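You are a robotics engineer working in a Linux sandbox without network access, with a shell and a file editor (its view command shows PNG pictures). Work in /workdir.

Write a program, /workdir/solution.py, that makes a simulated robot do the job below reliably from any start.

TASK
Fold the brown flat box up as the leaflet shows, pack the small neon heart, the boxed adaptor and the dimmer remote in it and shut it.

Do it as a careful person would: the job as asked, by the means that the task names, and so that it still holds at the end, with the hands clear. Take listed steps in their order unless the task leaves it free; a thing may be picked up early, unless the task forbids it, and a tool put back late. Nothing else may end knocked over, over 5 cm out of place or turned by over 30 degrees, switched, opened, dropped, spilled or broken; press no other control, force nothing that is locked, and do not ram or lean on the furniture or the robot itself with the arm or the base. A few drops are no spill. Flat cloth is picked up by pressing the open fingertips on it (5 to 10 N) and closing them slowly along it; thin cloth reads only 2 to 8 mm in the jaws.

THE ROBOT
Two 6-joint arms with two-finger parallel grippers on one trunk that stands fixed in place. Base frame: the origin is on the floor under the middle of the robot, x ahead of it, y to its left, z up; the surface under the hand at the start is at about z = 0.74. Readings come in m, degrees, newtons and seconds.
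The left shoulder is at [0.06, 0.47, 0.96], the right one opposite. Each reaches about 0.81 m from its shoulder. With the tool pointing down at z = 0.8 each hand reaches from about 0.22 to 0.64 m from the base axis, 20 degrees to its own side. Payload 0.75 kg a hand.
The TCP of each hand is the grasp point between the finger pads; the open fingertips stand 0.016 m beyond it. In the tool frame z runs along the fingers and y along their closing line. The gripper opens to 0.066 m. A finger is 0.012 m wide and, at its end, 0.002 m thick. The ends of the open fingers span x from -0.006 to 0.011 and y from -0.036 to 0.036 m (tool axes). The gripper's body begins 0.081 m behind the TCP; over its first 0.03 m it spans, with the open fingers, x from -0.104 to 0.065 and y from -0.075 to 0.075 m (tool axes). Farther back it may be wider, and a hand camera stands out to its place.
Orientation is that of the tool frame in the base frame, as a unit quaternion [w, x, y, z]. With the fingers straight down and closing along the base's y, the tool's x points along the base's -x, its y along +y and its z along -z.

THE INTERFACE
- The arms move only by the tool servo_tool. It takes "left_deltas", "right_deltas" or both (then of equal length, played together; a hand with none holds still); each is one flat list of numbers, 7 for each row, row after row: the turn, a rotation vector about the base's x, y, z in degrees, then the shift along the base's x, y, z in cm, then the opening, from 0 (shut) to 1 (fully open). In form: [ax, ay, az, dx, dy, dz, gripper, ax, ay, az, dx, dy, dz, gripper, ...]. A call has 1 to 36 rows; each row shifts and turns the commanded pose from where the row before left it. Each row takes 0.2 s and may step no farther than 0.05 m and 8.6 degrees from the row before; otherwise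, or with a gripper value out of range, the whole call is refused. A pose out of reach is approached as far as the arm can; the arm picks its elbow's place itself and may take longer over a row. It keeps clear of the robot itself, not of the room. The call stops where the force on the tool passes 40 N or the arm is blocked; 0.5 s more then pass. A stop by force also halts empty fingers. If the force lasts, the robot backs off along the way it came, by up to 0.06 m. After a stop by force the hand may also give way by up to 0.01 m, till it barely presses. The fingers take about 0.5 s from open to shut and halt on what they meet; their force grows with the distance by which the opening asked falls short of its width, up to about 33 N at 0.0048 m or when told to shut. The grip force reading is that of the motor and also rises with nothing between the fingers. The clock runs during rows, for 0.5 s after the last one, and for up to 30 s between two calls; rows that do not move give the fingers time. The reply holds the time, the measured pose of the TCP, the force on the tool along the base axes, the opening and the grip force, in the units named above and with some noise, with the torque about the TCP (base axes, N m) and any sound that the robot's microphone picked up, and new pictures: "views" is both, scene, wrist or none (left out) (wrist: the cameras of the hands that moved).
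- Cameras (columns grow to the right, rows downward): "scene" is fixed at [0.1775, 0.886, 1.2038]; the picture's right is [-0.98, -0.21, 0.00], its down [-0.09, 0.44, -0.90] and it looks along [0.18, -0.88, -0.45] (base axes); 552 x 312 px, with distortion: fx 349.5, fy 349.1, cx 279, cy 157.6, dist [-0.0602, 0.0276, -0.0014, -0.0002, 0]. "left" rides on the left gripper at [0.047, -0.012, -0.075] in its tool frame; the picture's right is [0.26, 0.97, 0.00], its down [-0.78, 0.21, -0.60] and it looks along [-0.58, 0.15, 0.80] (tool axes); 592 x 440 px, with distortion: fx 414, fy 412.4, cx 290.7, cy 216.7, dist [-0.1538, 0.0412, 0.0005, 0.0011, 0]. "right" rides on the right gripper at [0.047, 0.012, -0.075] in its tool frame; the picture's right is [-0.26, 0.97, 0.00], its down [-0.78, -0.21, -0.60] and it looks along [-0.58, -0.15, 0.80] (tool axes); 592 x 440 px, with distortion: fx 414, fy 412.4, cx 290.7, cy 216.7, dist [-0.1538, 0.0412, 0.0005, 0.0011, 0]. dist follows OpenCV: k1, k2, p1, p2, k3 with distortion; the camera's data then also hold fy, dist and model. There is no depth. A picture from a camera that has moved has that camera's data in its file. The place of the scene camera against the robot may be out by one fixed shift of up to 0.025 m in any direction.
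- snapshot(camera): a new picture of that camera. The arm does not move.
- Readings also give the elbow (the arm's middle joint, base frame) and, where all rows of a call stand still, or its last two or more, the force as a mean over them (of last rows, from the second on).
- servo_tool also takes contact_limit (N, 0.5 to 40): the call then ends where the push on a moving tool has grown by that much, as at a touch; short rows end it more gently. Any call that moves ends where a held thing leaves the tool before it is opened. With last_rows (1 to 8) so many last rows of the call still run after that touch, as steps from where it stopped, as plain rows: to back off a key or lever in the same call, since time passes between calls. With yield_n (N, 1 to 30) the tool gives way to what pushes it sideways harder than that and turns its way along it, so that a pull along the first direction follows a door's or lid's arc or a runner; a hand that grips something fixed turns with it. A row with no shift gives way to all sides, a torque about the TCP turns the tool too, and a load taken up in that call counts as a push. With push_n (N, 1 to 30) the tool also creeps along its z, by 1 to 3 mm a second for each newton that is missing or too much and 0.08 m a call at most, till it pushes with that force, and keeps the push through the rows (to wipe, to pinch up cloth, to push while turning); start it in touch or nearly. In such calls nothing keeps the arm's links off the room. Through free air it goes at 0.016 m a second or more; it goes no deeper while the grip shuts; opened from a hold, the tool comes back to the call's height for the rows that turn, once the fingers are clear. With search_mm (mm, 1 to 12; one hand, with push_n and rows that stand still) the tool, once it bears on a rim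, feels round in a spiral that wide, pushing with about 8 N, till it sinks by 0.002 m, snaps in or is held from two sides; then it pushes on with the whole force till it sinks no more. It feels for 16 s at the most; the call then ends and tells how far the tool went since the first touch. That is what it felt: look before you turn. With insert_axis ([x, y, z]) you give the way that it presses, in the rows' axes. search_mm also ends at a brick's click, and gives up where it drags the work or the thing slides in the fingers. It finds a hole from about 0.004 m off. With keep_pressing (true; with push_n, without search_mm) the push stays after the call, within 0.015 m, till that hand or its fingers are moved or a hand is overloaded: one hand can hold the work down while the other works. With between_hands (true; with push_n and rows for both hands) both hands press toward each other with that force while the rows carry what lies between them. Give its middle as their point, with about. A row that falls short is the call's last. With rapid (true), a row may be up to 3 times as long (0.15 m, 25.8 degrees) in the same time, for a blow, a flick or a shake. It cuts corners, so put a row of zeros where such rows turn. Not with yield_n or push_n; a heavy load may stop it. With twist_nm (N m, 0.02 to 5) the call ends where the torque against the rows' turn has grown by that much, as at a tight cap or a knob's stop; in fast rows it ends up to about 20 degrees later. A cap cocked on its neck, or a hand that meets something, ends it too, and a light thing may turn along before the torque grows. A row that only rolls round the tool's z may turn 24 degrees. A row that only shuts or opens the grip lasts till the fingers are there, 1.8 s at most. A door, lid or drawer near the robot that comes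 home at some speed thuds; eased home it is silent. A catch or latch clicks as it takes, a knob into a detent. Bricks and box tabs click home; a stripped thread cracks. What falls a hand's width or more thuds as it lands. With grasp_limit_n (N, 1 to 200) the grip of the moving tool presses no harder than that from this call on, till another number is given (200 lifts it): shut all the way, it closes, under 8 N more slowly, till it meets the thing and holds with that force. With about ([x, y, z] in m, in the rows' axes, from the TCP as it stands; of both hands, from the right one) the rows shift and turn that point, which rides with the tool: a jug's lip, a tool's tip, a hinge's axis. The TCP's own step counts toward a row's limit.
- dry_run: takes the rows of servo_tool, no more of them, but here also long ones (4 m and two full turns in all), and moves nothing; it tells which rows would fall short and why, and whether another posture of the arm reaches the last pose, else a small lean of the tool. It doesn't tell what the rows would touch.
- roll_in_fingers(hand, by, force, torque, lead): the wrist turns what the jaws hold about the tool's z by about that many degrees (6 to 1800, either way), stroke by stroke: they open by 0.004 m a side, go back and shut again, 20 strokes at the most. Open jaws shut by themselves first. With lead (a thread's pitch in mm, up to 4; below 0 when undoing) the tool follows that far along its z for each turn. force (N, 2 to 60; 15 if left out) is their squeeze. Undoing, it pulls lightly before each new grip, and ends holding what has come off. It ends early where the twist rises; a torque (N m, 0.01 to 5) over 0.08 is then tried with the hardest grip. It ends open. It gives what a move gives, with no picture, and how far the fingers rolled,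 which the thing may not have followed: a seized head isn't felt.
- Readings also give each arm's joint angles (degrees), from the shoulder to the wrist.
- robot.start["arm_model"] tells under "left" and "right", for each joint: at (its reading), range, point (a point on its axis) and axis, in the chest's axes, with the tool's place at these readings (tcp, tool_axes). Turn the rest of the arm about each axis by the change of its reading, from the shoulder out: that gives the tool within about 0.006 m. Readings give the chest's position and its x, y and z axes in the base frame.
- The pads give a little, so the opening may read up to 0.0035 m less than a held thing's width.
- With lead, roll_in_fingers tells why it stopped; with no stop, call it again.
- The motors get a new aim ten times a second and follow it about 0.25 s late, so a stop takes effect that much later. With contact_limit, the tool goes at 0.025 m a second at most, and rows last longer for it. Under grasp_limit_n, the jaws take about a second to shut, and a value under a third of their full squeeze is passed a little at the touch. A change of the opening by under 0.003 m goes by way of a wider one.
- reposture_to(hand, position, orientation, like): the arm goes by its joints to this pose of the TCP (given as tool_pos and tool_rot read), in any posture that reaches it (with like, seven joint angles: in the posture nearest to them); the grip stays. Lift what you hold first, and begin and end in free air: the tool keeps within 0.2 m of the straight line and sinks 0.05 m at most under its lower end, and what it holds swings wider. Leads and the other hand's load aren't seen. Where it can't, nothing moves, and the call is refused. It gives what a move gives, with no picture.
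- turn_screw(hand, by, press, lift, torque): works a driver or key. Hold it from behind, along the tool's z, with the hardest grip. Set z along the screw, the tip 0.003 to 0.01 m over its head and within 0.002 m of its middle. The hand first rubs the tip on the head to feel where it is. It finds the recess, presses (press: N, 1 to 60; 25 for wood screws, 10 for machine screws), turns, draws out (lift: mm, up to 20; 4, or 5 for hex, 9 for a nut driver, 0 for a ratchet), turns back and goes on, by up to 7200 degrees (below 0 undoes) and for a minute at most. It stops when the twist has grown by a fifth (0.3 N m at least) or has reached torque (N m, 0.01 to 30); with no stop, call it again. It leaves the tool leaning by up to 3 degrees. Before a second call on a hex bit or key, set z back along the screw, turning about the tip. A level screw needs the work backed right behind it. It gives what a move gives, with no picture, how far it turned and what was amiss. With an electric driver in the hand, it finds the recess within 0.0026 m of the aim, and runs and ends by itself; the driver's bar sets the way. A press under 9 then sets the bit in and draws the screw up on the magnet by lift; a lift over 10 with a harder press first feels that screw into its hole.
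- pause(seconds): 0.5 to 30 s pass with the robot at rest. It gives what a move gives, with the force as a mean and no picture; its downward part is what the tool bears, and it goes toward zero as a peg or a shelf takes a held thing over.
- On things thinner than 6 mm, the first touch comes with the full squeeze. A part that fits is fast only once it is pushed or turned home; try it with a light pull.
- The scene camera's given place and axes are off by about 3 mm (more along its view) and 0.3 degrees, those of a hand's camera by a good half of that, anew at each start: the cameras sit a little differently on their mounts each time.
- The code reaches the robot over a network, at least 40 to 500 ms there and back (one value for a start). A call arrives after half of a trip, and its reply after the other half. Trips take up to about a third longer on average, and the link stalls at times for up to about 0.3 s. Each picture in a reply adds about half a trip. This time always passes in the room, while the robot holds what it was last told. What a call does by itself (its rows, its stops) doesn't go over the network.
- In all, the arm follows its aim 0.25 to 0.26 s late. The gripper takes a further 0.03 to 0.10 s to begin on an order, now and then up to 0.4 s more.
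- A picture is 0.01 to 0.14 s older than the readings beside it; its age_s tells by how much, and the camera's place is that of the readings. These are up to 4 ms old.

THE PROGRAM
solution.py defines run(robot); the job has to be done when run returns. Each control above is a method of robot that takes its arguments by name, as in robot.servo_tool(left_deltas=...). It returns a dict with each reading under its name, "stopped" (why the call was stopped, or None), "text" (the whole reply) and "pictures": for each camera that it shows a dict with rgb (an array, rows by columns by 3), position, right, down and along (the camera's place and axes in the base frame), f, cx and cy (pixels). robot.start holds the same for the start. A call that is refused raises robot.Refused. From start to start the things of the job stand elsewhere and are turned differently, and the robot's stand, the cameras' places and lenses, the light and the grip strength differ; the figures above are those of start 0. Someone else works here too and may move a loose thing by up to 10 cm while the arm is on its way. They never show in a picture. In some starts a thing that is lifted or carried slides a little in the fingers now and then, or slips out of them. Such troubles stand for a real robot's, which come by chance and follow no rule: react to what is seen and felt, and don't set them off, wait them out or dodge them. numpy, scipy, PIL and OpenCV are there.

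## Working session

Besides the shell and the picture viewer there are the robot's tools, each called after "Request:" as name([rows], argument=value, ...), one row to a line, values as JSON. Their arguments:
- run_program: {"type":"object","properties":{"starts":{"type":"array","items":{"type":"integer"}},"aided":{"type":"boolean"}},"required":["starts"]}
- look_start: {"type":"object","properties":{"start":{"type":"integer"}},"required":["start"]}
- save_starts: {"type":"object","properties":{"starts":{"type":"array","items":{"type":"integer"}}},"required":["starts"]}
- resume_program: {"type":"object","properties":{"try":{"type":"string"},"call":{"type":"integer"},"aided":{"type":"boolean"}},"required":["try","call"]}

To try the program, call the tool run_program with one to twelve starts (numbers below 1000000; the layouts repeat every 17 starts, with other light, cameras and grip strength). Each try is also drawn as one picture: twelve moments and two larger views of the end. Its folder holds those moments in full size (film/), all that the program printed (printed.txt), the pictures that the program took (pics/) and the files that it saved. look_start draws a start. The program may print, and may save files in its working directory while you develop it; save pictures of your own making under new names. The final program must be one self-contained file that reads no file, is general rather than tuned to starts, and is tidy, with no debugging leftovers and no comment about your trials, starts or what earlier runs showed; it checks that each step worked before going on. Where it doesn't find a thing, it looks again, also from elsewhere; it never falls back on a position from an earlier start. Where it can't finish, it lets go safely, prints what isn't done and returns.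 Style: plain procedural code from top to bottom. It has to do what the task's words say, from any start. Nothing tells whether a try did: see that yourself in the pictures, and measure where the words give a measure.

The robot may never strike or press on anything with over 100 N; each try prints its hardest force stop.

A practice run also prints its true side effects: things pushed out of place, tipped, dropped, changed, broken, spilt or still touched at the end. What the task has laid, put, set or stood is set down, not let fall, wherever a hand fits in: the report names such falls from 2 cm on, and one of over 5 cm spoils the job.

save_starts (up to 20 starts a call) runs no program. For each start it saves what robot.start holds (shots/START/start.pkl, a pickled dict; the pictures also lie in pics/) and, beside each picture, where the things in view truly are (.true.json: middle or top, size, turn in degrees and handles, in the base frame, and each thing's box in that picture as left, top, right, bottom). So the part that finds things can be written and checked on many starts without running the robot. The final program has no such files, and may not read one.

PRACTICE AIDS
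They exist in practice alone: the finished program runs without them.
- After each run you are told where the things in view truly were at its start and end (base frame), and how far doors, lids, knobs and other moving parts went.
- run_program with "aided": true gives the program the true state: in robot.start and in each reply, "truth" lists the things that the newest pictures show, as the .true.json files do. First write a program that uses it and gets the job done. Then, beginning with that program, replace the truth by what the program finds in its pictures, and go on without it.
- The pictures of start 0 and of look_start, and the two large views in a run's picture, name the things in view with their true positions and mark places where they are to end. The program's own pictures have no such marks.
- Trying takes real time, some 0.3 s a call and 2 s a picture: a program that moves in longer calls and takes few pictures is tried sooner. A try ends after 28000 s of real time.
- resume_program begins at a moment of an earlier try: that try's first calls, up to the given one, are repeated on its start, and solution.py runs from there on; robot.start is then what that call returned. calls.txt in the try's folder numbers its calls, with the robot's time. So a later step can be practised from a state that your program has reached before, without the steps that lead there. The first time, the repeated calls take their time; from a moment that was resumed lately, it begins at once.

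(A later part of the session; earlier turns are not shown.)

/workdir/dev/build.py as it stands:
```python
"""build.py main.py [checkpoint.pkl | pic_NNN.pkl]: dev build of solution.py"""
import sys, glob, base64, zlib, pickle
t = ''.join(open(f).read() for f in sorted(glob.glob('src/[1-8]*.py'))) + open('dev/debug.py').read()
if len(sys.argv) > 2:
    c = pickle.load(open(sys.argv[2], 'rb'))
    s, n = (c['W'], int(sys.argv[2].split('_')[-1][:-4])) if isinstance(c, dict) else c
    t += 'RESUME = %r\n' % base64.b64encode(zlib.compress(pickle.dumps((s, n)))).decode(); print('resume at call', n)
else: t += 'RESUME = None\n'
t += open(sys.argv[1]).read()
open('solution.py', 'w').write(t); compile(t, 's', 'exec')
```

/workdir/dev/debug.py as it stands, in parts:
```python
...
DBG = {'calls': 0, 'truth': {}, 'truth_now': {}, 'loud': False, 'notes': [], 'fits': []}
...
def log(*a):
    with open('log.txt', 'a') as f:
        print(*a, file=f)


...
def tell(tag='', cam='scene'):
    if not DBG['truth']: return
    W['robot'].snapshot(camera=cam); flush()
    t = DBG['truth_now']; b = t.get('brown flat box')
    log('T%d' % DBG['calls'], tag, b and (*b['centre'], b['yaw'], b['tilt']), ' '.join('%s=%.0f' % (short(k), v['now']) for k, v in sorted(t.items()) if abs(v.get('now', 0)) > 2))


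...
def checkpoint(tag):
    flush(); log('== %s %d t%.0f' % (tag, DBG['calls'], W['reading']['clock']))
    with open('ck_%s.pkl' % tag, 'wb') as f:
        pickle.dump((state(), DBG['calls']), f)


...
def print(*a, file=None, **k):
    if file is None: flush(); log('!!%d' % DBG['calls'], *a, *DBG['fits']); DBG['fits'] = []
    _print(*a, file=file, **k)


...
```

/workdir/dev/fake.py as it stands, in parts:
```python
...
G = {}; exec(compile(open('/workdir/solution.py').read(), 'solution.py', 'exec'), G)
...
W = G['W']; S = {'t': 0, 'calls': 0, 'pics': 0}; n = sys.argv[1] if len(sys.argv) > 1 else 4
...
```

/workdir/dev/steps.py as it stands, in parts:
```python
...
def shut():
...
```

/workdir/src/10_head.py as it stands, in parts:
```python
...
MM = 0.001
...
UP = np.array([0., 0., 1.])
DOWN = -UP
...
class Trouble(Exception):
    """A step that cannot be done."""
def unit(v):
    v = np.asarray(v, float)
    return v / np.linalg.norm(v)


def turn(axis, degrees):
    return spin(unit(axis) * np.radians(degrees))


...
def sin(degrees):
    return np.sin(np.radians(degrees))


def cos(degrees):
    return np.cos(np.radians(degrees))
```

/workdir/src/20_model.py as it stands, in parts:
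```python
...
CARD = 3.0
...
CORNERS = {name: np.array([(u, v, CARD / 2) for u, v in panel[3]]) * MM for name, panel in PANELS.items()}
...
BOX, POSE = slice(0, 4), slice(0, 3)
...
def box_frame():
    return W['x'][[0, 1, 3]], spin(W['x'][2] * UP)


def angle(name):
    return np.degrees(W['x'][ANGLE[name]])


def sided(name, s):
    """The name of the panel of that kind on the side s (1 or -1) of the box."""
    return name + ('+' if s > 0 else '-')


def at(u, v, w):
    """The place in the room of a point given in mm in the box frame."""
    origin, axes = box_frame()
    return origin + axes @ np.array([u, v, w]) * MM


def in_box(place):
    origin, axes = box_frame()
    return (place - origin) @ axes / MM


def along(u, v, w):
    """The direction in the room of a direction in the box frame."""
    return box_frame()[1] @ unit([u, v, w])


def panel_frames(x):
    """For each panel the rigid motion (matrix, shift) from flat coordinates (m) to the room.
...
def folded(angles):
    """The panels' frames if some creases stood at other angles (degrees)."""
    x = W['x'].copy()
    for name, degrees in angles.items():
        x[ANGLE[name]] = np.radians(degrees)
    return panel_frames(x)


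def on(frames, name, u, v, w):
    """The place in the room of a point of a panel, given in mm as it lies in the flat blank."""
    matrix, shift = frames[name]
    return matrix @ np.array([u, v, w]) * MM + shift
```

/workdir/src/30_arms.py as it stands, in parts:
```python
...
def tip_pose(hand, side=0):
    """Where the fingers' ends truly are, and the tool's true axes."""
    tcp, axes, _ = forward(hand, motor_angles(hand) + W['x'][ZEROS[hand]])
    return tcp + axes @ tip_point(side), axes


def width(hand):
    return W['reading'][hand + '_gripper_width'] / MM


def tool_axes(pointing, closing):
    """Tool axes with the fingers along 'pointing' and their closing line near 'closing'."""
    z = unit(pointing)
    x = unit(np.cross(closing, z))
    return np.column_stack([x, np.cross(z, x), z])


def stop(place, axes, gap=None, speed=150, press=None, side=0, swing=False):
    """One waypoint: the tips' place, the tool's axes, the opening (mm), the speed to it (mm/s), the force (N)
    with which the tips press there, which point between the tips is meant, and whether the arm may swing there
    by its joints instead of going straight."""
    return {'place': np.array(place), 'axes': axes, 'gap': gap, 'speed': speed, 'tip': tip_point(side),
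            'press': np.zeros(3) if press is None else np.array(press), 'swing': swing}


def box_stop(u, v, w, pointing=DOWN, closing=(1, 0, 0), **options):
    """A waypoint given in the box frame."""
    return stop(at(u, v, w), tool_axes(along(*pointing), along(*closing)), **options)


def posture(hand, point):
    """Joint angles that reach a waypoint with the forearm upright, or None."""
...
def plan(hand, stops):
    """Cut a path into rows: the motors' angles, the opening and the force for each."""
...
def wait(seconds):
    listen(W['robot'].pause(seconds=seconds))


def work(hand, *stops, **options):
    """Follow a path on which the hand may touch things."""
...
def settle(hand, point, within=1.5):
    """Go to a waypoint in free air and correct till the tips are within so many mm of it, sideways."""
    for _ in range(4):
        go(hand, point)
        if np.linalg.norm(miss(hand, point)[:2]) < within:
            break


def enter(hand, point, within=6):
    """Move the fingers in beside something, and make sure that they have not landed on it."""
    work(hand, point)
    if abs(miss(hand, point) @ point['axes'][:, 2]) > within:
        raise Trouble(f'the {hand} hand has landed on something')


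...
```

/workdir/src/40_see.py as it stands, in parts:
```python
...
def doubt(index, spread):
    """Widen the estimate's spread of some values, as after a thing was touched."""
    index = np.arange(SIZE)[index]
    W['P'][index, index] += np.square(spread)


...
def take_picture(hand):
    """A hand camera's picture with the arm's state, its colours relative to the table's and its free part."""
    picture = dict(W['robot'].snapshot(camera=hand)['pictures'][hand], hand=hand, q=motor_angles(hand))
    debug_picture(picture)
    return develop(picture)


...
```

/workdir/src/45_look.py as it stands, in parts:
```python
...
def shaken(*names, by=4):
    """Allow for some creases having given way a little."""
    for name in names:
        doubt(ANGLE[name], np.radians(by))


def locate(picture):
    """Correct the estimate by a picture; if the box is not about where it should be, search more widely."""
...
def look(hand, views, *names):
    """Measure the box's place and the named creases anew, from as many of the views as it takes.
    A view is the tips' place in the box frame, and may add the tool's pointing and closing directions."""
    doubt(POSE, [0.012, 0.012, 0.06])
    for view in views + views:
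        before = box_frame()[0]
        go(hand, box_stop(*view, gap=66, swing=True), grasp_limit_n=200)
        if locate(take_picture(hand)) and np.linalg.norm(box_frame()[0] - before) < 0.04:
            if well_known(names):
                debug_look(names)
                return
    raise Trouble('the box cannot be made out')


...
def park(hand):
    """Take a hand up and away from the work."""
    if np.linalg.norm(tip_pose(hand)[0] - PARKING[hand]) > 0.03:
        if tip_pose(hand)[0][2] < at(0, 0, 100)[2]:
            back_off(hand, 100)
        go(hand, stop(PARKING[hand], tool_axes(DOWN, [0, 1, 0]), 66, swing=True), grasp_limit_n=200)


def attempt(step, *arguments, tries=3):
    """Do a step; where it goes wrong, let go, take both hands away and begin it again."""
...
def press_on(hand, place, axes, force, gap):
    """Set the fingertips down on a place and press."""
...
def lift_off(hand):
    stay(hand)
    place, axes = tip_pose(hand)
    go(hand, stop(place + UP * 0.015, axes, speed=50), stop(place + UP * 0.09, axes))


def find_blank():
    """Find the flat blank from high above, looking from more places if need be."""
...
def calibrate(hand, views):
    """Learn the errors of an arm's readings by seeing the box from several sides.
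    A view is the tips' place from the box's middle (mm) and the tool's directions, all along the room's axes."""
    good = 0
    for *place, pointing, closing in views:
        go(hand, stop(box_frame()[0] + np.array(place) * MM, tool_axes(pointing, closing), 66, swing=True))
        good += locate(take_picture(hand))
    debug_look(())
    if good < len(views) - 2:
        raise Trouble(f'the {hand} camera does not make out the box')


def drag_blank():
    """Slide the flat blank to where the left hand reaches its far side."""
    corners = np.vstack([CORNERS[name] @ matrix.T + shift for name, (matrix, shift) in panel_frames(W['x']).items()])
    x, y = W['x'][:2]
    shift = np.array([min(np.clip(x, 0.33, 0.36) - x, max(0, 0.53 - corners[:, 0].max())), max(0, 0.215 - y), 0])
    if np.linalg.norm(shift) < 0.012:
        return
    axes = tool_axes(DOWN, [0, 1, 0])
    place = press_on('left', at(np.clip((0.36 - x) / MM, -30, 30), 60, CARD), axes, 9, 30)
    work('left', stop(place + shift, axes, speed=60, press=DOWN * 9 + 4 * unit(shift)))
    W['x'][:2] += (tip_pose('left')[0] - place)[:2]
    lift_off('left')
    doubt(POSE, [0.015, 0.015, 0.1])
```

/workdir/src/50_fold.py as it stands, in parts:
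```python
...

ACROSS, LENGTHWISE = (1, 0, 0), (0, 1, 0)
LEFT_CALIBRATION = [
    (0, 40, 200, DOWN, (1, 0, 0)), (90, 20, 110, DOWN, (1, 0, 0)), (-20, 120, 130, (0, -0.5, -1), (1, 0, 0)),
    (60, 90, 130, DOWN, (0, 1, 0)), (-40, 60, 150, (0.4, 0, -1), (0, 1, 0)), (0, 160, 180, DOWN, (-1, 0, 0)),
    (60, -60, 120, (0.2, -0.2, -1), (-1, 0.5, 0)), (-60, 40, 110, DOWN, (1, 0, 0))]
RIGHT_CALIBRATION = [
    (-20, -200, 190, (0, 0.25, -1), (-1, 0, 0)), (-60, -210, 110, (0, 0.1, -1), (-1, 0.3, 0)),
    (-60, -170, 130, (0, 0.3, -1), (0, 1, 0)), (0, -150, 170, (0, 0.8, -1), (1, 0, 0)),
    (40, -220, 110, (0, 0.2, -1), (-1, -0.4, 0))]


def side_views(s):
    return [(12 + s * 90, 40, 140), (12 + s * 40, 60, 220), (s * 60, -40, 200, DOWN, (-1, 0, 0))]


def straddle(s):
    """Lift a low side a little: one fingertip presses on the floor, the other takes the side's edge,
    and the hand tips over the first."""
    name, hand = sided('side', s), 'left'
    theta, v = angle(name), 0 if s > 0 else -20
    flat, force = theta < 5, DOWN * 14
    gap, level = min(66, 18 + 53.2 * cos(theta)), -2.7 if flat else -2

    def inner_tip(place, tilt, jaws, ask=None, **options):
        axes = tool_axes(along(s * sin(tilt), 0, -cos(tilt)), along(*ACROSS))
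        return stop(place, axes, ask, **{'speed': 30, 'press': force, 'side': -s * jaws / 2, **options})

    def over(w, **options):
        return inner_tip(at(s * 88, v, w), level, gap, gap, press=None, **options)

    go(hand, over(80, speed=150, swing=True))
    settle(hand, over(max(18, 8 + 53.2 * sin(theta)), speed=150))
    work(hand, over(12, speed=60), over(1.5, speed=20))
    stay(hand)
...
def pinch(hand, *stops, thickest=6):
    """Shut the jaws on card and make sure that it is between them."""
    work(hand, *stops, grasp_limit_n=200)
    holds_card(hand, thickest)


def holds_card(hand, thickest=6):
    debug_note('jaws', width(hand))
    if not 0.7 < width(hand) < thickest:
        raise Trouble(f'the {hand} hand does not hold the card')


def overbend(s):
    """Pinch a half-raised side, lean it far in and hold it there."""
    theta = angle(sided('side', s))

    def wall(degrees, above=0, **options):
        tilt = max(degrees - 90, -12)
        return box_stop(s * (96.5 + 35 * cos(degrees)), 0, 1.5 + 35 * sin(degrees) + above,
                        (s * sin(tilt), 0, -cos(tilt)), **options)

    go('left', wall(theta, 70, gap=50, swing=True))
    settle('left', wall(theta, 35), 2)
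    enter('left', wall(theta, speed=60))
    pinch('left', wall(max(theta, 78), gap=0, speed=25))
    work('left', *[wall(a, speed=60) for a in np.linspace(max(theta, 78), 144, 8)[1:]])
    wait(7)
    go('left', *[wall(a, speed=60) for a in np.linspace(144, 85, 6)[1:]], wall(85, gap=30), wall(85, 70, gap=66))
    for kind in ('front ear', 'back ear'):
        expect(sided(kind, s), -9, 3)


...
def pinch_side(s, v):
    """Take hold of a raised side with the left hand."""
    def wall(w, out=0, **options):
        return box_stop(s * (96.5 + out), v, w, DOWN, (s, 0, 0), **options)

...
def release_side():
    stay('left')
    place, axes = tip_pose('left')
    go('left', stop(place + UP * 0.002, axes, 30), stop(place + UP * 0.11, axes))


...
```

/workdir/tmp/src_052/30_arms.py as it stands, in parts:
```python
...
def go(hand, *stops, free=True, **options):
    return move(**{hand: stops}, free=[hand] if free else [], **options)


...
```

```bash
cd /workdir; python3 - <<'E'
s=open('src/50_fold.py').read()
s=s.replace("""    flat, force = theta < 5, DOWN * 14
    gap, level = min(66, 18 + 53.2 * cos(theta)), -2.7 if flat else -2

    def inner_tip(place, tilt, jaws, ask=None, **options):
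        axes = tool_axes(along(s * sin(tilt), 0, -cos(tilt)), along(*ACROSS))
""","""    flat, force = theta < 5, DOWN * (18 if s > 0 else 13)
    gap, level = min(66, 18 + 53.2 * cos(theta)), -2.8 if flat else -2
    # Tipping straight away from the shoulder would line the wrist up with the forearm, so the hand leans aside.
    shoulder = in_box(W[hand]['points'][0])
    bearing = np.degrees(np.arctan2(shoulder[1], s * (s * 100 - shoulder[0])))
    lean = np.copysign(max(0, 24 - abs(bearing)) / 1.45, bearing + 8)

    def inner_tip(place, tilt, jaws, ask=None, **options):
        axes = tool_axes(along(s * sin(tilt), 0, -cos(tilt)), along(*ACROSS))
        axes = turn(axes[:, 1], lean * np.clip(tilt / 30, 0, 1)) @ axes
""")
s=s.replace("expect(sided(kind, s), -9, 3)","expect(sided(kind, s), -2, 3)")
s=s.replace("ACROSS, LENGTHWISE = (1, 0, 0), (0, 1, 0)\n","ACROSS, LENGTHWISE = (1, 0, 0), (0, 1, 0)\nSIDES = ('side+', 'side-')\n")
s=s.replace("""def side_views(s):""","""FRONT_VIEWS = [(-70, -110, 160, (0, 0.5, -1), LENGTHWISE), (-50, -170, 140, (0, 0.2, -1), (-1, 0, 0)),
               (-30, -120, 170, (0.4, 0.3, -1), (1, 1, 0))]
TRAY_VIEWS = [(-40, -105, 140, DOWN, (-1, 0, 0)), (-80, -60, 160, (0, 1, -1), (1, 1, 0))] + FRONT_VIEWS
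BACK_VIEWS = [(-40, 160, 140), (-70, 60, 180, (-0.3, 0, -1), LENGTHWISE), (0, 100, 220)]
LID_VIEWS = [(-50, 250, 260, DOWN, (1, 1, 0)), (-70, 280, 260, (0, -0.8, -1), LENGTHWISE), (-50, 180, 270),
             (30, 190, 280, (0.4, 0, -1), (0, -1, 0))]


def side_views(s):""",1).replace("(40, -220, 110, (0, 0.2, -1), (-1, -0.4, 0))]\n\n\nFRONT","(40, -220, 110, (0, 0.2, -1), (-1, -0.4, 0))]\nFRONT")
s+='''

def hold_down(u, v):
    """Keep the box from turning, with the right hand's fingertips on a panel that lies flat."""
    press_on('right', at(u, v, CARD), tool_axes(along(0, 0.56, -1), along(*ACROSS)), 12, 20)


def fold_ear(s, end):
    """Fold in the ear of the side s at the front (end -1) or back (end 1)."""
    name = sided('front ear' if end < 0 else 'back ear', s)

    def ear(degrees, w, out=0, **options):
        closing = s * end * cos(degrees), sin(degrees), 0
        return box_stop(s * (96.5 + out - 44 * sin(degrees)), end * (78.3 + 44 * cos(degrees)), w, DOWN, closing, **options)

    look('left', BACK_VIEWS if end > 0 else side_views(s))
    begin = max(0, angle(name))
    out = 40 * cos(angle(sided('side', s)))
    go('left', ear(begin, 150, out, gap=44, swing=True))
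    hold_down(*((-s * 50, -12) if end > 0 else (-s * 70, -178)))
    settle('left', ear(begin, 68, out), 3)
    enter('left', ear(begin, 22, out, speed=60))
    pinch('left', ear(begin, 22, gap=0, speed=15))
    expect(name, 50, 35)
    work('left', *[ear(a, 22, speed=80) for a in np.linspace(begin, 148, 14)[1:]])
    wait(6)
    holds_card('left')
    work('left', *[ear(a, 22, speed=80) for a in np.linspace(148, 86, 6)[1:]], ear(86, 24, gap=25))
    go('left', ear(86, 70), ear(86, 130, gap=66))
    lift_off('right')
    expect(name, 86, 2)
    shaken(sided('side', s), by=2)


def finger(which, u, v, w, tilt, gap, push=(0, 0), **options):
    """A waypoint for one fingertip (-1 the nearer to the front, 1 the farther) of a hand that closes lengthwise
    and points towards the back. push is a force and its angle below the level."""
    press = push[0] * along(0, cos(push[1]), -sin(push[1]))
    return box_stop(u, v, w, (0, sin(tilt), -cos(tilt)), LENGTHWISE, gap=gap, side=which * gap / 2, press=press, **options)


def raise_front():
    """Get a finger under the front wall, stand it up and break the crease along its top."""
    def shovel(v, w, **options):
        return finger(-1, -35, v, w, 45, 66, **options)

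    look('left', side_views(-1))
    pinch_side(-1, 40)
    held = tip_pose('left')
    go('right', shovel(-250, 110, swing=True), shovel(-225, 55))
    if angle('front') < 25:
        work('left', stop(held[0] + UP * 0.038, held[1], speed=50))
        holds_card('left')
        go('right', shovel(-180, 12, speed=60), shovel(-160, 12, speed=60))
        work('left', stop(held[0] + UP * 0.001, held[1], speed=50))
    expect('front', 45, 20)
    expect('top', 35, 20)
    work('right', shovel(-148, 32, speed=40), shovel(-134, 53, speed=40), shovel(-107, 69, speed=40),
         shovel(-80, 74, speed=40, push=(3, 0)))
    work('right', shovel(-66, 70, speed=20, push=(10, 30)), shovel(-59, 59, speed=20, push=(10, 70)),
         shovel(-58, 47, speed=20, push=(10, 100)))
    wait(4)
    debug_tell('front held')
    go('right', shovel(-66, 72, speed=60), shovel(-95, 85, speed=80), shovel(-190, 85), shovel(-240, 110))
    release_side()
    shaken(*SIDES, by=3)
    look('right', FRONT_VIEWS, 'front', 'top')
    if angle('front') < 35 or angle('top') < 35:
        raise Trouble('the front wall does not stay bent')


def roll_front():
    """Roll the inner wall over the ears and down, and squeeze it against the front wall."""
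    def over(v, w, tilt, gap=50, **options):
        return finger(1, -5, v, w, tilt, gap, **options)

    look('left', side_views(-1))
    pinch_side(-1, 45)
    look('right', FRONT_VIEWS)
    go('right', over(-200, 130, 15, swing=True), over(-150, 84, 15))
    for name in ('front', 'top', 'inner'):
        expect(name, 65, 25)
    work('right', over(-112, 84, 15, speed=50), over(-58, 80, 10, speed=50, push=(2, 40)),
         over(-44, 68, 6, speed=40, push=(3, 70)), over(-39, 52, 4, speed=40, push=(4, 90)))
    debug_tell('b')
    work('right', over(-43, 38, 3, 48, speed=20, push=(5, 120)), over(-56, 25, 2, 32, speed=20, push=(4, 130)))
    debug_tell('d')
    work('right', over(-67, 22, 2, 18, speed=20, push=(2, 90)), over(-78, 22, 2, 0, speed=20, push=(2, 90)))
    debug_tell('f')
    holds_card('right', 16)
    wait(2)
    go('right', over(-66, 24, 2, 24, speed=20), over(-66, 70, 2, 24), over(-66, 130, 2, 66))
    release_side()
    debug_tell('rolled')


def front_grip(pitch, w, **options):
    """A waypoint for jaws on the doubled front wall, with the box tipped forward by some degrees."""
    return box_stop(-10, -81.7 + 3.5 * cos(pitch) - w * sin(pitch), w * cos(pitch) + 3.5 * sin(pitch),
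                    (0, sin(pitch), -cos(pitch)), LENGTHWISE, **options)


def seat_tabs():
    """Squeeze the foot of the front wall so that its tabs stand in the slots, then press them home."""
    go('right', front_grip(2, 130, gap=32, swing=True))
    settle('right', front_grip(2, 70), 2)
    enter('right', front_grip(2, 14, speed=60))
    pinch('right', front_grip(2, 14, gap=0, speed=15), front_grip(2, 14), front_grip(2, 14), thickest=13)
    wait(2)
    go('right', front_grip(2, 14, gap=30), front_grip(2, 14), front_grip(2, 110, gap=66))
    for name in ('front', 'top', 'inner'):
        expect(name, 88, 2)
    look('right', TRAY_VIEWS)
    axes = tool_axes(DOWN, along(*ACROSS))
    place = press_on('right', at(0, -74, 58), axes, 15, 66)
    debug_tell('ridge')
    work('right', stop(place, axes, press=DOWN * 25))
    wait(1)
    debug_tell('ridge2')
    lift_off('right')


def lock_front():
    clicks = W['clicks']
    look('right', FRONT_VIEWS, 'front')
    if angle('front') < 80:
        roll_front()
        for name in ('front', 'top', 'inner'):
            expect(name, 80, 12)
        look('right', TRAY_VIEWS, 'front')
    if angle('front') < 75:
        raise Trouble('the inner wall has sprung out again')
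    seat_tabs()
    for name in ('front', 'top', 'inner'):
        expect(name, 88, 10 if name == 'front' else 2)
    look('right', TRAY_VIEWS, 'front')
    if angle('front') < 84 or W['clicks'] == clicks:
        raise Trouble('the tabs have not clicked home')
    for name in ('front', 'top', 'inner', 'front ear+', 'front ear-', *SIDES):
        expect(name, 90, 1)


def raise_back():
    """Tip the box by its front wall, get a finger under the lid's end and swing it up."""
    def under(v, w, slope=45, gap=66, **options):
        return box_stop(0, v, w, (0, -cos(slope), -sin(slope)), (0, sin(slope), -cos(slope)), gap=gap, side=gap / 2, **options)

    def arc(degrees, radius=196, **options):
        return under(81.7 + radius * cos(degrees), radius * sin(degrees), max(45, degrees - 20), 66 if degrees < 60 else 40, **options)

    go('left', under(385, 150, swing=True))
    look('right', TRAY_VIEWS)
    if angle('back') < 12:
        go('right', front_grip(3, 130, gap=30, swing=True))
        settle('right', front_grip(3, 70), 2)
        enter('right', front_grip(2, 28, speed=60))
        pinch('right', front_grip(2, 28, gap=0, speed=15), thickest=13)
        work('right', front_grip(15, 28, speed=20))
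        holds_card('right', 13)
    go('left', under(365, 55), under(322, 12, speed=60), under(300, 12, speed=60))
    if angle('back') < 12:
        work('right', front_grip(1, 28, speed=25))
        go('right', front_grip(1, 28, gap=30), front_grip(1, 110))
    hold_down(-10, 10)
    expect('back', 35, 18)
    expect('lid', 10, 12)
    work('left', *[arc(a, 215 - 0.4 * min(a, 50), speed=90) for a in range(12, 103, 10)])
    wait(6)
    debug_tell('back held')
    go('left', *[arc(a, speed=120) for a in (85, 70, 55, 48)], arc(48, 290))
    look('left', LID_VIEWS, 'back', 'lid')
    if angle('back') + angle('lid') < 32:
        raise Trouble('the back wall does not stay up')


def either_way(hand, path):
    """The way round (1 or -1) in which a hand can follow a path with its jaws."""
    for flip in (-1, 1):
        try:
            plan(hand, path(flip))
            return flip
        except Trouble:
            pass
    raise Trouble(f'the {hand} hand cannot reach round the lid')


def bend_wing(s):
    """Take a flat wing from the lid's end and turn it in."""
    name = sided('wing', s)
    begin = angle(name)

    def wing(degrees, flip, away=0, **options):
        frames = folded({name: degrees})
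        axes = frames[name][0]
        pointing = -cos(12) * axes[:, 1] - s * sin(12) * axes[:, 0]
        return stop(on(frames, name, s * 122, 245, 1.5) - away * MM * pointing, tool_axes(pointing, flip * axes[:, 2]), **options)

    flip = either_way('left', lambda way: [wing(begin, way, 100, swing=True)] + [wing(a, way) for a in np.linspace(begin, 137, 10)])
    go('left', wing(begin, flip, 100, gap=60, swing=True), wing(begin, flip, 50))
    enter('left', wing(begin, flip, speed=60))
    pinch('left', wing(begin, flip, gap=0, speed=15))
    expect(name, 60, 25)
    work('left', *[wing(a, flip, speed=80) for a in np.linspace(begin, 132, 14)[1:]])
    wait(4)
    go('left', *[wing(a, flip, speed=80) for a in np.linspace(132, 74, 6)[1:]], wing(74, flip, gap=20),
       wing(74, flip, 70), wing(74, flip, 100, gap=66))


def squeeze_wing(s):
    """Close the jaws over the crease of a standing wing, so that it lies almost back on the lid."""
    name = sided('wing', s)
    begin = angle(name)

    def crease(degrees, flip, slack, away=0, **options):
        frames = folded({name: degrees})
        lid, wing = on(frames, 'lid', s * 66, 250, 0), on(frames, name, s * 118, 250, 0)
        pointing = -frames['lid'][0][:, 1]
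        return stop((lid + wing) / 2 - away * MM * pointing, tool_axes(pointing, flip * (lid - wing)),
                    np.linalg.norm(lid - wing) / MM + slack, **options)

    flip = either_way('left', lambda way: [crease(begin, way, 30, 110, swing=True)] + [crease(a, way, 6) for a in np.linspace(begin, 160, 10)])
    go('left', crease(begin, flip, 30, 110, swing=True), crease(begin, flip, 30, 90))
    enter('left', crease(begin, flip, 30, speed=60))
    expect(name, 86, 15)
    work('left', *[crease(a, flip, 4.5, speed=30) for a in np.linspace(begin, 160, 9)])
    wait(6)
    debug_tell('squeezed %.1f' % width('left'))
    go('left', *[crease(a, flip, 12, speed=60) for a in np.linspace(160, 90, 5)[1:]], crease(90, flip, 30), crease(90, flip, 30, 110))


def hold_floor():
    """Have the right hand keep the box still while the lid is worked on."""
    if not W['right']['press'].any():
        look('right', TRAY_VIEWS)
        hold_down(-10, 10)


def fold_wing(s):
    name = sided('wing', s)
    hold_floor()
    for _ in range(6):
        shaken('back', 'lid')
        look('left', LID_VIEWS, 'back', 'lid', name)
        if angle(name) > 83:
            return
        if angle(name) < 55:
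            bend_wing(s)
        else:
            squeeze_wing(s)
    raise Trouble('a wing does not stay up')


def fold_flap():
    """Bend the flap only so far that it will press against the front wall from inside and keep the lid shut."""
    def edge(back, degrees, depth=20, **options):
        frames = folded({'back': back, 'flap': degrees})
        axes = frames['flap'][0]
        return stop(on(frames, 'flap', 0, 333 - depth, 1.5), tool_axes(-axes[:, 1], -axes[:, 2]), **options)

    hold_floor()
    for _ in range(3):
        shaken('back', 'lid')
        look('left', LID_VIEWS, 'back', 'lid', 'flap')
        back, begin = angle('back'), angle('flap')
        if begin > 40:
            lift_off('right')
            return
        go('left', edge(back, begin, -80, gap=60, swing=True), edge(back, begin, -20))
        enter('left', edge(back, begin, speed=60))
        pinch('left', edge(back, begin, gap=0, speed=15))
        expect('flap', 45, 20)
        work('left', *[edge(back + (30 - back) * t, begin + (90 - begin) * t, speed=80) for t in np.linspace(0, 1, 12)[1:]])
        wait(4)
        go('left', *[edge(30 + 15 * t, 90 - 38 * t, speed=80) for t in np.linspace(0, 1, 6)[1:]],
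           edge(45, 52, gap=30), edge(45, 52, -60))
    raise Trouble('the flap does not stay bent')
'''
open('src/50_fold.py','w').write(s)

s=open('src/45_look.py').read()
s=s.replace("""        before = box_frame()[0]
        go(hand, box_stop(*view, gap=66, swing=True), grasp_limit_n=200)
""","""        before, point = box_frame()[0], box_stop(*view, gap=66, swing=True)
        if posture(hand, point) is None:
            continue
        go(hand, point, grasp_limit_n=200)
""")
i=s.index('def drag_blank')
s=s[:i]+'''def drag_blank():
    """Slide the flat blank to where the left hand reaches its far side."""
    for _ in range(4):
        farthest = max((CORNERS[name] @ matrix[0] + shift[0]).max() for name, (matrix, shift) in panel_frames(W['x']).items())
        x, y = W['x'][:2]
        shift = np.array([min(np.clip(x, 0.33, 0.36) - x, max(0, 0.53 - farthest)), max(0, 0.22 - y), 0])
        if np.linalg.norm(shift) < 0.025:
            return
        axes = tool_axes(DOWN, [0, 1, 0])
        place = press_on('left', at(np.clip((0.36 - x) / MM, -30, 30), 60, CARD), axes, 14, 30)
        work('left', stop(place + shift, axes, speed=60, press=DOWN * 16 + 6 * unit(shift)))
        W['x'][:2] += (tip_pose('left')[0] - place)[:2]
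        lift_off('left')
        doubt(POSE, [0.015, 0.015, 0.1])
        go('left', stop(at(0, 0, 0) + [0.01, 0.03, 0.22], tool_axes(DOWN, [1, 0, 0]), 66, swing=True))
        if not locate(take_picture('left')):
            find_blank()
    raise Trouble('the flat box does not slide')
'''
s=s.replace("""    good = 0
    for *place""","""    doubt(POSE, [0.002, 0.002, 0.004])
    good = 0
    for *place""")
open('src/45_look.py','w').write(s)
E
cat > src/70_shut.py <<'E'


# ---------------------------------------------------------------- shutting

SHUT_VIEWS = [(-60, -140, 190, (0, 0.3, -1), (-1, 1, 0)), (-20, -130, 220, (0.4, 0, -1), (-1, 0, 0)),
              (-50, -170, 210, (0.4, 0.6, -1), (-1, 1, 0))]
LOW_VIEWS = [(-40, -130, 110, (0, 1, -1), (-1, 1, 0)), (-60, -120, 150, (0, 0.3, -1), (-1, 1, 0))] + SHUT_VIEWS


def behind(v, w=50, tilt=43, **options):
    """A waypoint for the left hand's lower fingertip behind the back wall; the upper one then leans on the lid."""
    return box_stop(0, v, w, (0, -sin(tilt), -cos(tilt)), (0, cos(tilt), -sin(tilt)), gap=66, side=33, **options)


def stand_back_wall():
    """With the right hand against the front wall, push the back wall upright and keep it so."""
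    def block(v, w, **options):
        return box_stop(0, v, w, (0, 1, -1), gap=66, **options)

    shaken('back', 'lid')
    look('left', LID_VIEWS, 'back', 'lid')
    go('left', behind(310, 130, 58, swing=True), behind(290, 60, 58))
    look('right', TRAY_VIEWS)
    go('right', block(-125, 95, swing=True), block(-95, 42, speed=60))
    work('right', block(-86, 42, speed=20))
    work('left', behind(200, 44, 58, speed=80), behind(130, speed=60), behind(83, speed=30, press=along(0, -1, 0) * 3))
    wait(5)
    debug_tell('behind')
    go('right', block(-115, 60, speed=60), block(-170, 170))
    expect('back', 89, 3)
    expect('lid', 50, 15)
    shaken('flap')


def on_lid(lid, tilt, **options):
    """A waypoint for the right hand's farther fingertip on the lid, near its flap."""
    place = on(folded({'back': 90, 'lid': lid}), 'lid', 0, 258, 0)
    return stop(place, tool_axes(along(0, sin(tilt), -cos(tilt)), along(*LENGTHWISE)), 32, side=16, **options)


def tuck_flap():
    """Bend the flap in with one finger while the other brings the lid down, till the flap is behind the front wall."""
    def on_flap(lid, flap, tilt, gap, away=0, beyond=0, **options):
        place = on(folded({'back': 90, 'lid': lid, 'flap': flap}), 'flap', 0, 315.5, -away) + beyond * MM * along(0, 1, 0)
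        return stop(place, tool_axes(along(0, sin(tilt), -cos(tilt)), along(*LENGTHWISE)), gap, side=-gap / 2, **options)

    lid, flap = angle('lid'), angle('flap')
    go('right', on_flap(lid, flap, 30, 50, 40, swing=True))
    settle('right', on_flap(lid, flap, 30, 50, 15), 2)
    work('right', on_flap(lid + 1, flap, 30, 50, speed=30),
         *[on_flap(lid + (60 - lid) * t, flap + (112 - flap) * t, 30 + 12 * t, 50 - 18 * t, beyond=11 * t, speed=30)
           for t in np.linspace(0, 1, 6)[1:]])
    debug_tell('bent')
    work('right', on_flap(68, 112, 43, 32, beyond=11, speed=40), on_flap(83, 110, 44, 32, beyond=11, speed=40))
    debug_tell('in')
    work('right', on_lid(85, 25, speed=30), on_lid(85, 8, speed=30))
    debug_tell('let')


def press_lid(seconds):
    work('right', on_lid(92, 8, speed=25), on_lid(92, 8, speed=25, press=DOWN * 8))
    wait(seconds)
    lift_off('right')


def look_at_lid():
    expect('lid', 72, 14)
    expect('flap', 70, 22)
    look('right', LOW_VIEWS)
    return angle('lid')


def shut_box():
    stand_back_wall()
    for _ in range(4):
        look('right', SHUT_VIEWS, 'lid', 'flap')
        tuck_flap()
        press_lid(0.5)
        if look_at_lid() > 76:
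            break
    else:
        raise Trouble('the flap does not go in')
    go('right', on_lid(60, 8, swing=True))
    press_lid(4)
    go('left', behind(110, 60), behind(150, 140))
    wait(3)
    shaken('back')
    if look_at_lid() < 84:
        raise Trouble('the lid does not stay shut')
E
cat >> dev/debug.py <<'E'


debug_tell = tell
E
cat > dev/fake_hooks.py <<'E'
G['debug_tell'] = lambda *a: None
def hook(name, after):
    f = G[name]
    def g(*a, **k):
        r = f(*a, **k); after(*a); return r
    G[name] = g
def setx(**k):
    for n, v in k.items(): W['x'][G['ANGLE'][n]] = np.radians(v)
hook('seat_tabs', lambda: W.update(clicks=W['clicks'] + 2))
_e = G['expect']
def expect(n, d, s):
    _e(n, d, s)
    if (n, d) in {('top', 35): 0, ('lid', 72): 0, ('flap', 70): 0, ('back', 35): 0, ('lid', 10): 0, ('flap', 45): 0}: setx(**{n: {35: 45, 72: 90, 70: 89, 10: 4, 45: 52}[d]})
    if n[:4] == 'wing' and d == 60: setx(**{n: 74})
    if d == 80: setx(**{n: 88})
G['expect'] = expect
E
cat > dev/k2.py <<'E'
def run(robot):
    begin(robot)
    stage = W.get('stage', 0)
    def at_stage(n, tag):
        if stage < n:
            W['stage'] = n - 1; checkpoint('%d' % (n - 1)); log('>>', tag); return True
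    try:
        if at_stage(1, 'find'):
            find_blank(); drag_blank()
            calibrate('left', LEFT_CALIBRATION)
        if at_stage(2, 'sides'):
            attempt(fold_side, 1)
            attempt(move_box, 1, (0.395, 0.23))
            attempt(fold_side, -1)
            attempt(move_box, -1, (0.36, 0.23))
            park('left')
            calibrate('right', RIGHT_CALIBRATION)
            for x, y in ((0.4, -0.1), (0.42, -0.26)):
                go('right', stop([x, y, 0.97], tool_axes([0, 0.1, -1], [-1, 0, 0]), 66, swing=True)); take_picture('right')
            for name in ('small neon heart', 'boxed adaptor', 'dimmer remote'):
                if name in DBG['truth']:
                    c = np.array(DBG['truth'][name]['centre']); d = unit(c - [0.06, -0.47, c[2]])
                    try: go('right', stop(c + UP * 0.08 - d * 0.07, tool_axes(DOWN + d * 0.1, np.cross(UP, d)), 66, swing=True)); take_picture('right')
                    except Trouble: pass
            park('right')
        if at_stage(3, 'ears'):
            attempt(fold_ear, 1, -1); attempt(fold_ear, -1, -1)
        if at_stage(4, 'front'):
            attempt(raise_front)
            attempt(move_box, -1, (0.35, 0.09))
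        if at_stage(5, 'lock'):
            attempt(lock_front)
        if at_stage(6, 'back ears'):
            attempt(fold_ear, 1, 1); attempt(fold_ear, -1, 1)
        if at_stage(7, 'back'):
            attempt(raise_back)
        if at_stage(8, 'wings'):
            attempt(fold_wing, 1); attempt(fold_wing, -1); attempt(fold_flap)
        if at_stage(9, 'pack'):
            pass
        if at_stage(10, 'shut'):
            attempt(shut_box)
        at_stage(11, 'end'); tell('end')
    except Trouble as t: print('gave up', t)
E
python3 dev/build.py dev/k2.py; python3 dev/fake.py 5 | tail -n +17
```

```text
L155 t221 (0.360 0.230 0) l140:0.99
L166 t240 (0.360 0.230 0) r235:1.00 r219:1.00 r128:0.99 r93:1.00 r254:1.00
== 2 171 t247
>> ears
L173 t250 (0.360 0.231 0) l109:1.00
L188 t288 (0.360 0.232 0) l140:0.99
== 3 201 t318
>> front
L203 t321 (0.360 0.232 0) l119:1.00
L217 t355 (0.360 0.232 0) front=45 top=45 r141:1.00
L224 t370 (0.350 0.090 0) l110:1.00
== 4 224 t370
>> lock
L226 t371 (0.350 0.091 0) front=45 r141:0.99
L228 t372 (0.351 0.091 0) l110:1.00
L233 t382 (0.351 0.092 0) r141:1.00
L242 t400 (0.351 0.092 -0) front=88 r256:1.00
L250 t414 (0.351 0.092 -0) r256:1.00
L259 t434 (0.351 0.093 -0) front=88 r256:1.00
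== 5 259 t434
>> back ears
L261 t440 (0.351 0.093 -0) l152:1.00
L276 t476 (0.351 0.093 -0) l145:1.00
== 6 289 t509
>> back
L292 t518 (0.351 0.094 -0) r263:1.00
L309 t557 (0.351 0.093 -0) back=44 lid=5 l211:1.00
== 7 309 t557
>> wings
L311 t558 (0.351 0.093 -0) back=44 lid=5 wing+=0 l212:1.00
L319 t579 (0.352 0.092 -0) back=43 lid=6 wing+=73 l232:1.00
L326 t602 (0.352 0.092 -0) back=42 lid=7 wing+=86 l214:1.00
L328 t603 (0.352 0.091 -0) back=42 lid=8 wing-=0 l225:1.00
L336 t627 (0.352 0.091 -0) back=41 lid=9 wing-=74 l219:1.00
L343 t653 (0.352 0.091 -0) back=40 lid=10 wing-=86 l206:1.00
L345 t654 (0.352 0.091 -0) back=39 lid=11 flap=0 l206:1.00
L353 t673 (0.352 0.091 -0) back=39 lid=11 flap=51 l253:1.00
== 8 354 t675
>> pack
== 9 354 t675
>> shut
L356 t676 (0.352 0.090 -0) back=37 lid=13 l253:1.00
L359 t685 (0.352 0.090 -0) r158:1.00
L366 t710 (0.352 0.091 -0) lid=51 flap=50 r165:0.99
L376 t729 (0.353 0.093 -0) r162:1.00
L384 t751 (0.353 0.093 -0) r162:1.00
== 10 384 t751
>> end
fake {'t': 751.2000000000003, 'calls': 307, 'pics': 57}
```

```bash
cd /workdir; ls; ls src dev; wc -l src/* dev/k2.py; ls runs | tail -8
```

```text
dev
pics
runs
shots
solution.py
src
start0
tmp
dev:
base.py
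build.py
debug.py
e1.py
e2.py
e3.py
e4.py
e5.py
e6.py
e7.py
e8.py
e9.py
f1.py
f2.py
f3.py
f4.py
fake.py
fake_hooks.py
fit0.py
g1.py
g2.py
g3.py
g4.py
h1.py
h2.py
k1.py
k2.py
kin.py
lib.py
m.py
pv.py
rect.py
steps.py
steps_052.py
views.py
vt.py

src:
10_head.py
20_model.py
30_arms.py
40_see.py
45_look.py
50_fold.py
70_shut.py
   43 src/10_head.py
  123 src/20_model.py
  256 src/30_arms.py
  220 src/40_see.py
  169 src/45_look.py
  443 src/50_fold.py
   89 src/70_shut.py
   44 dev/k2.py
 1387 total
049_start4
050_start4
051_start4
052_start4
053_start13
053_start4
053_start5
053_start7
```

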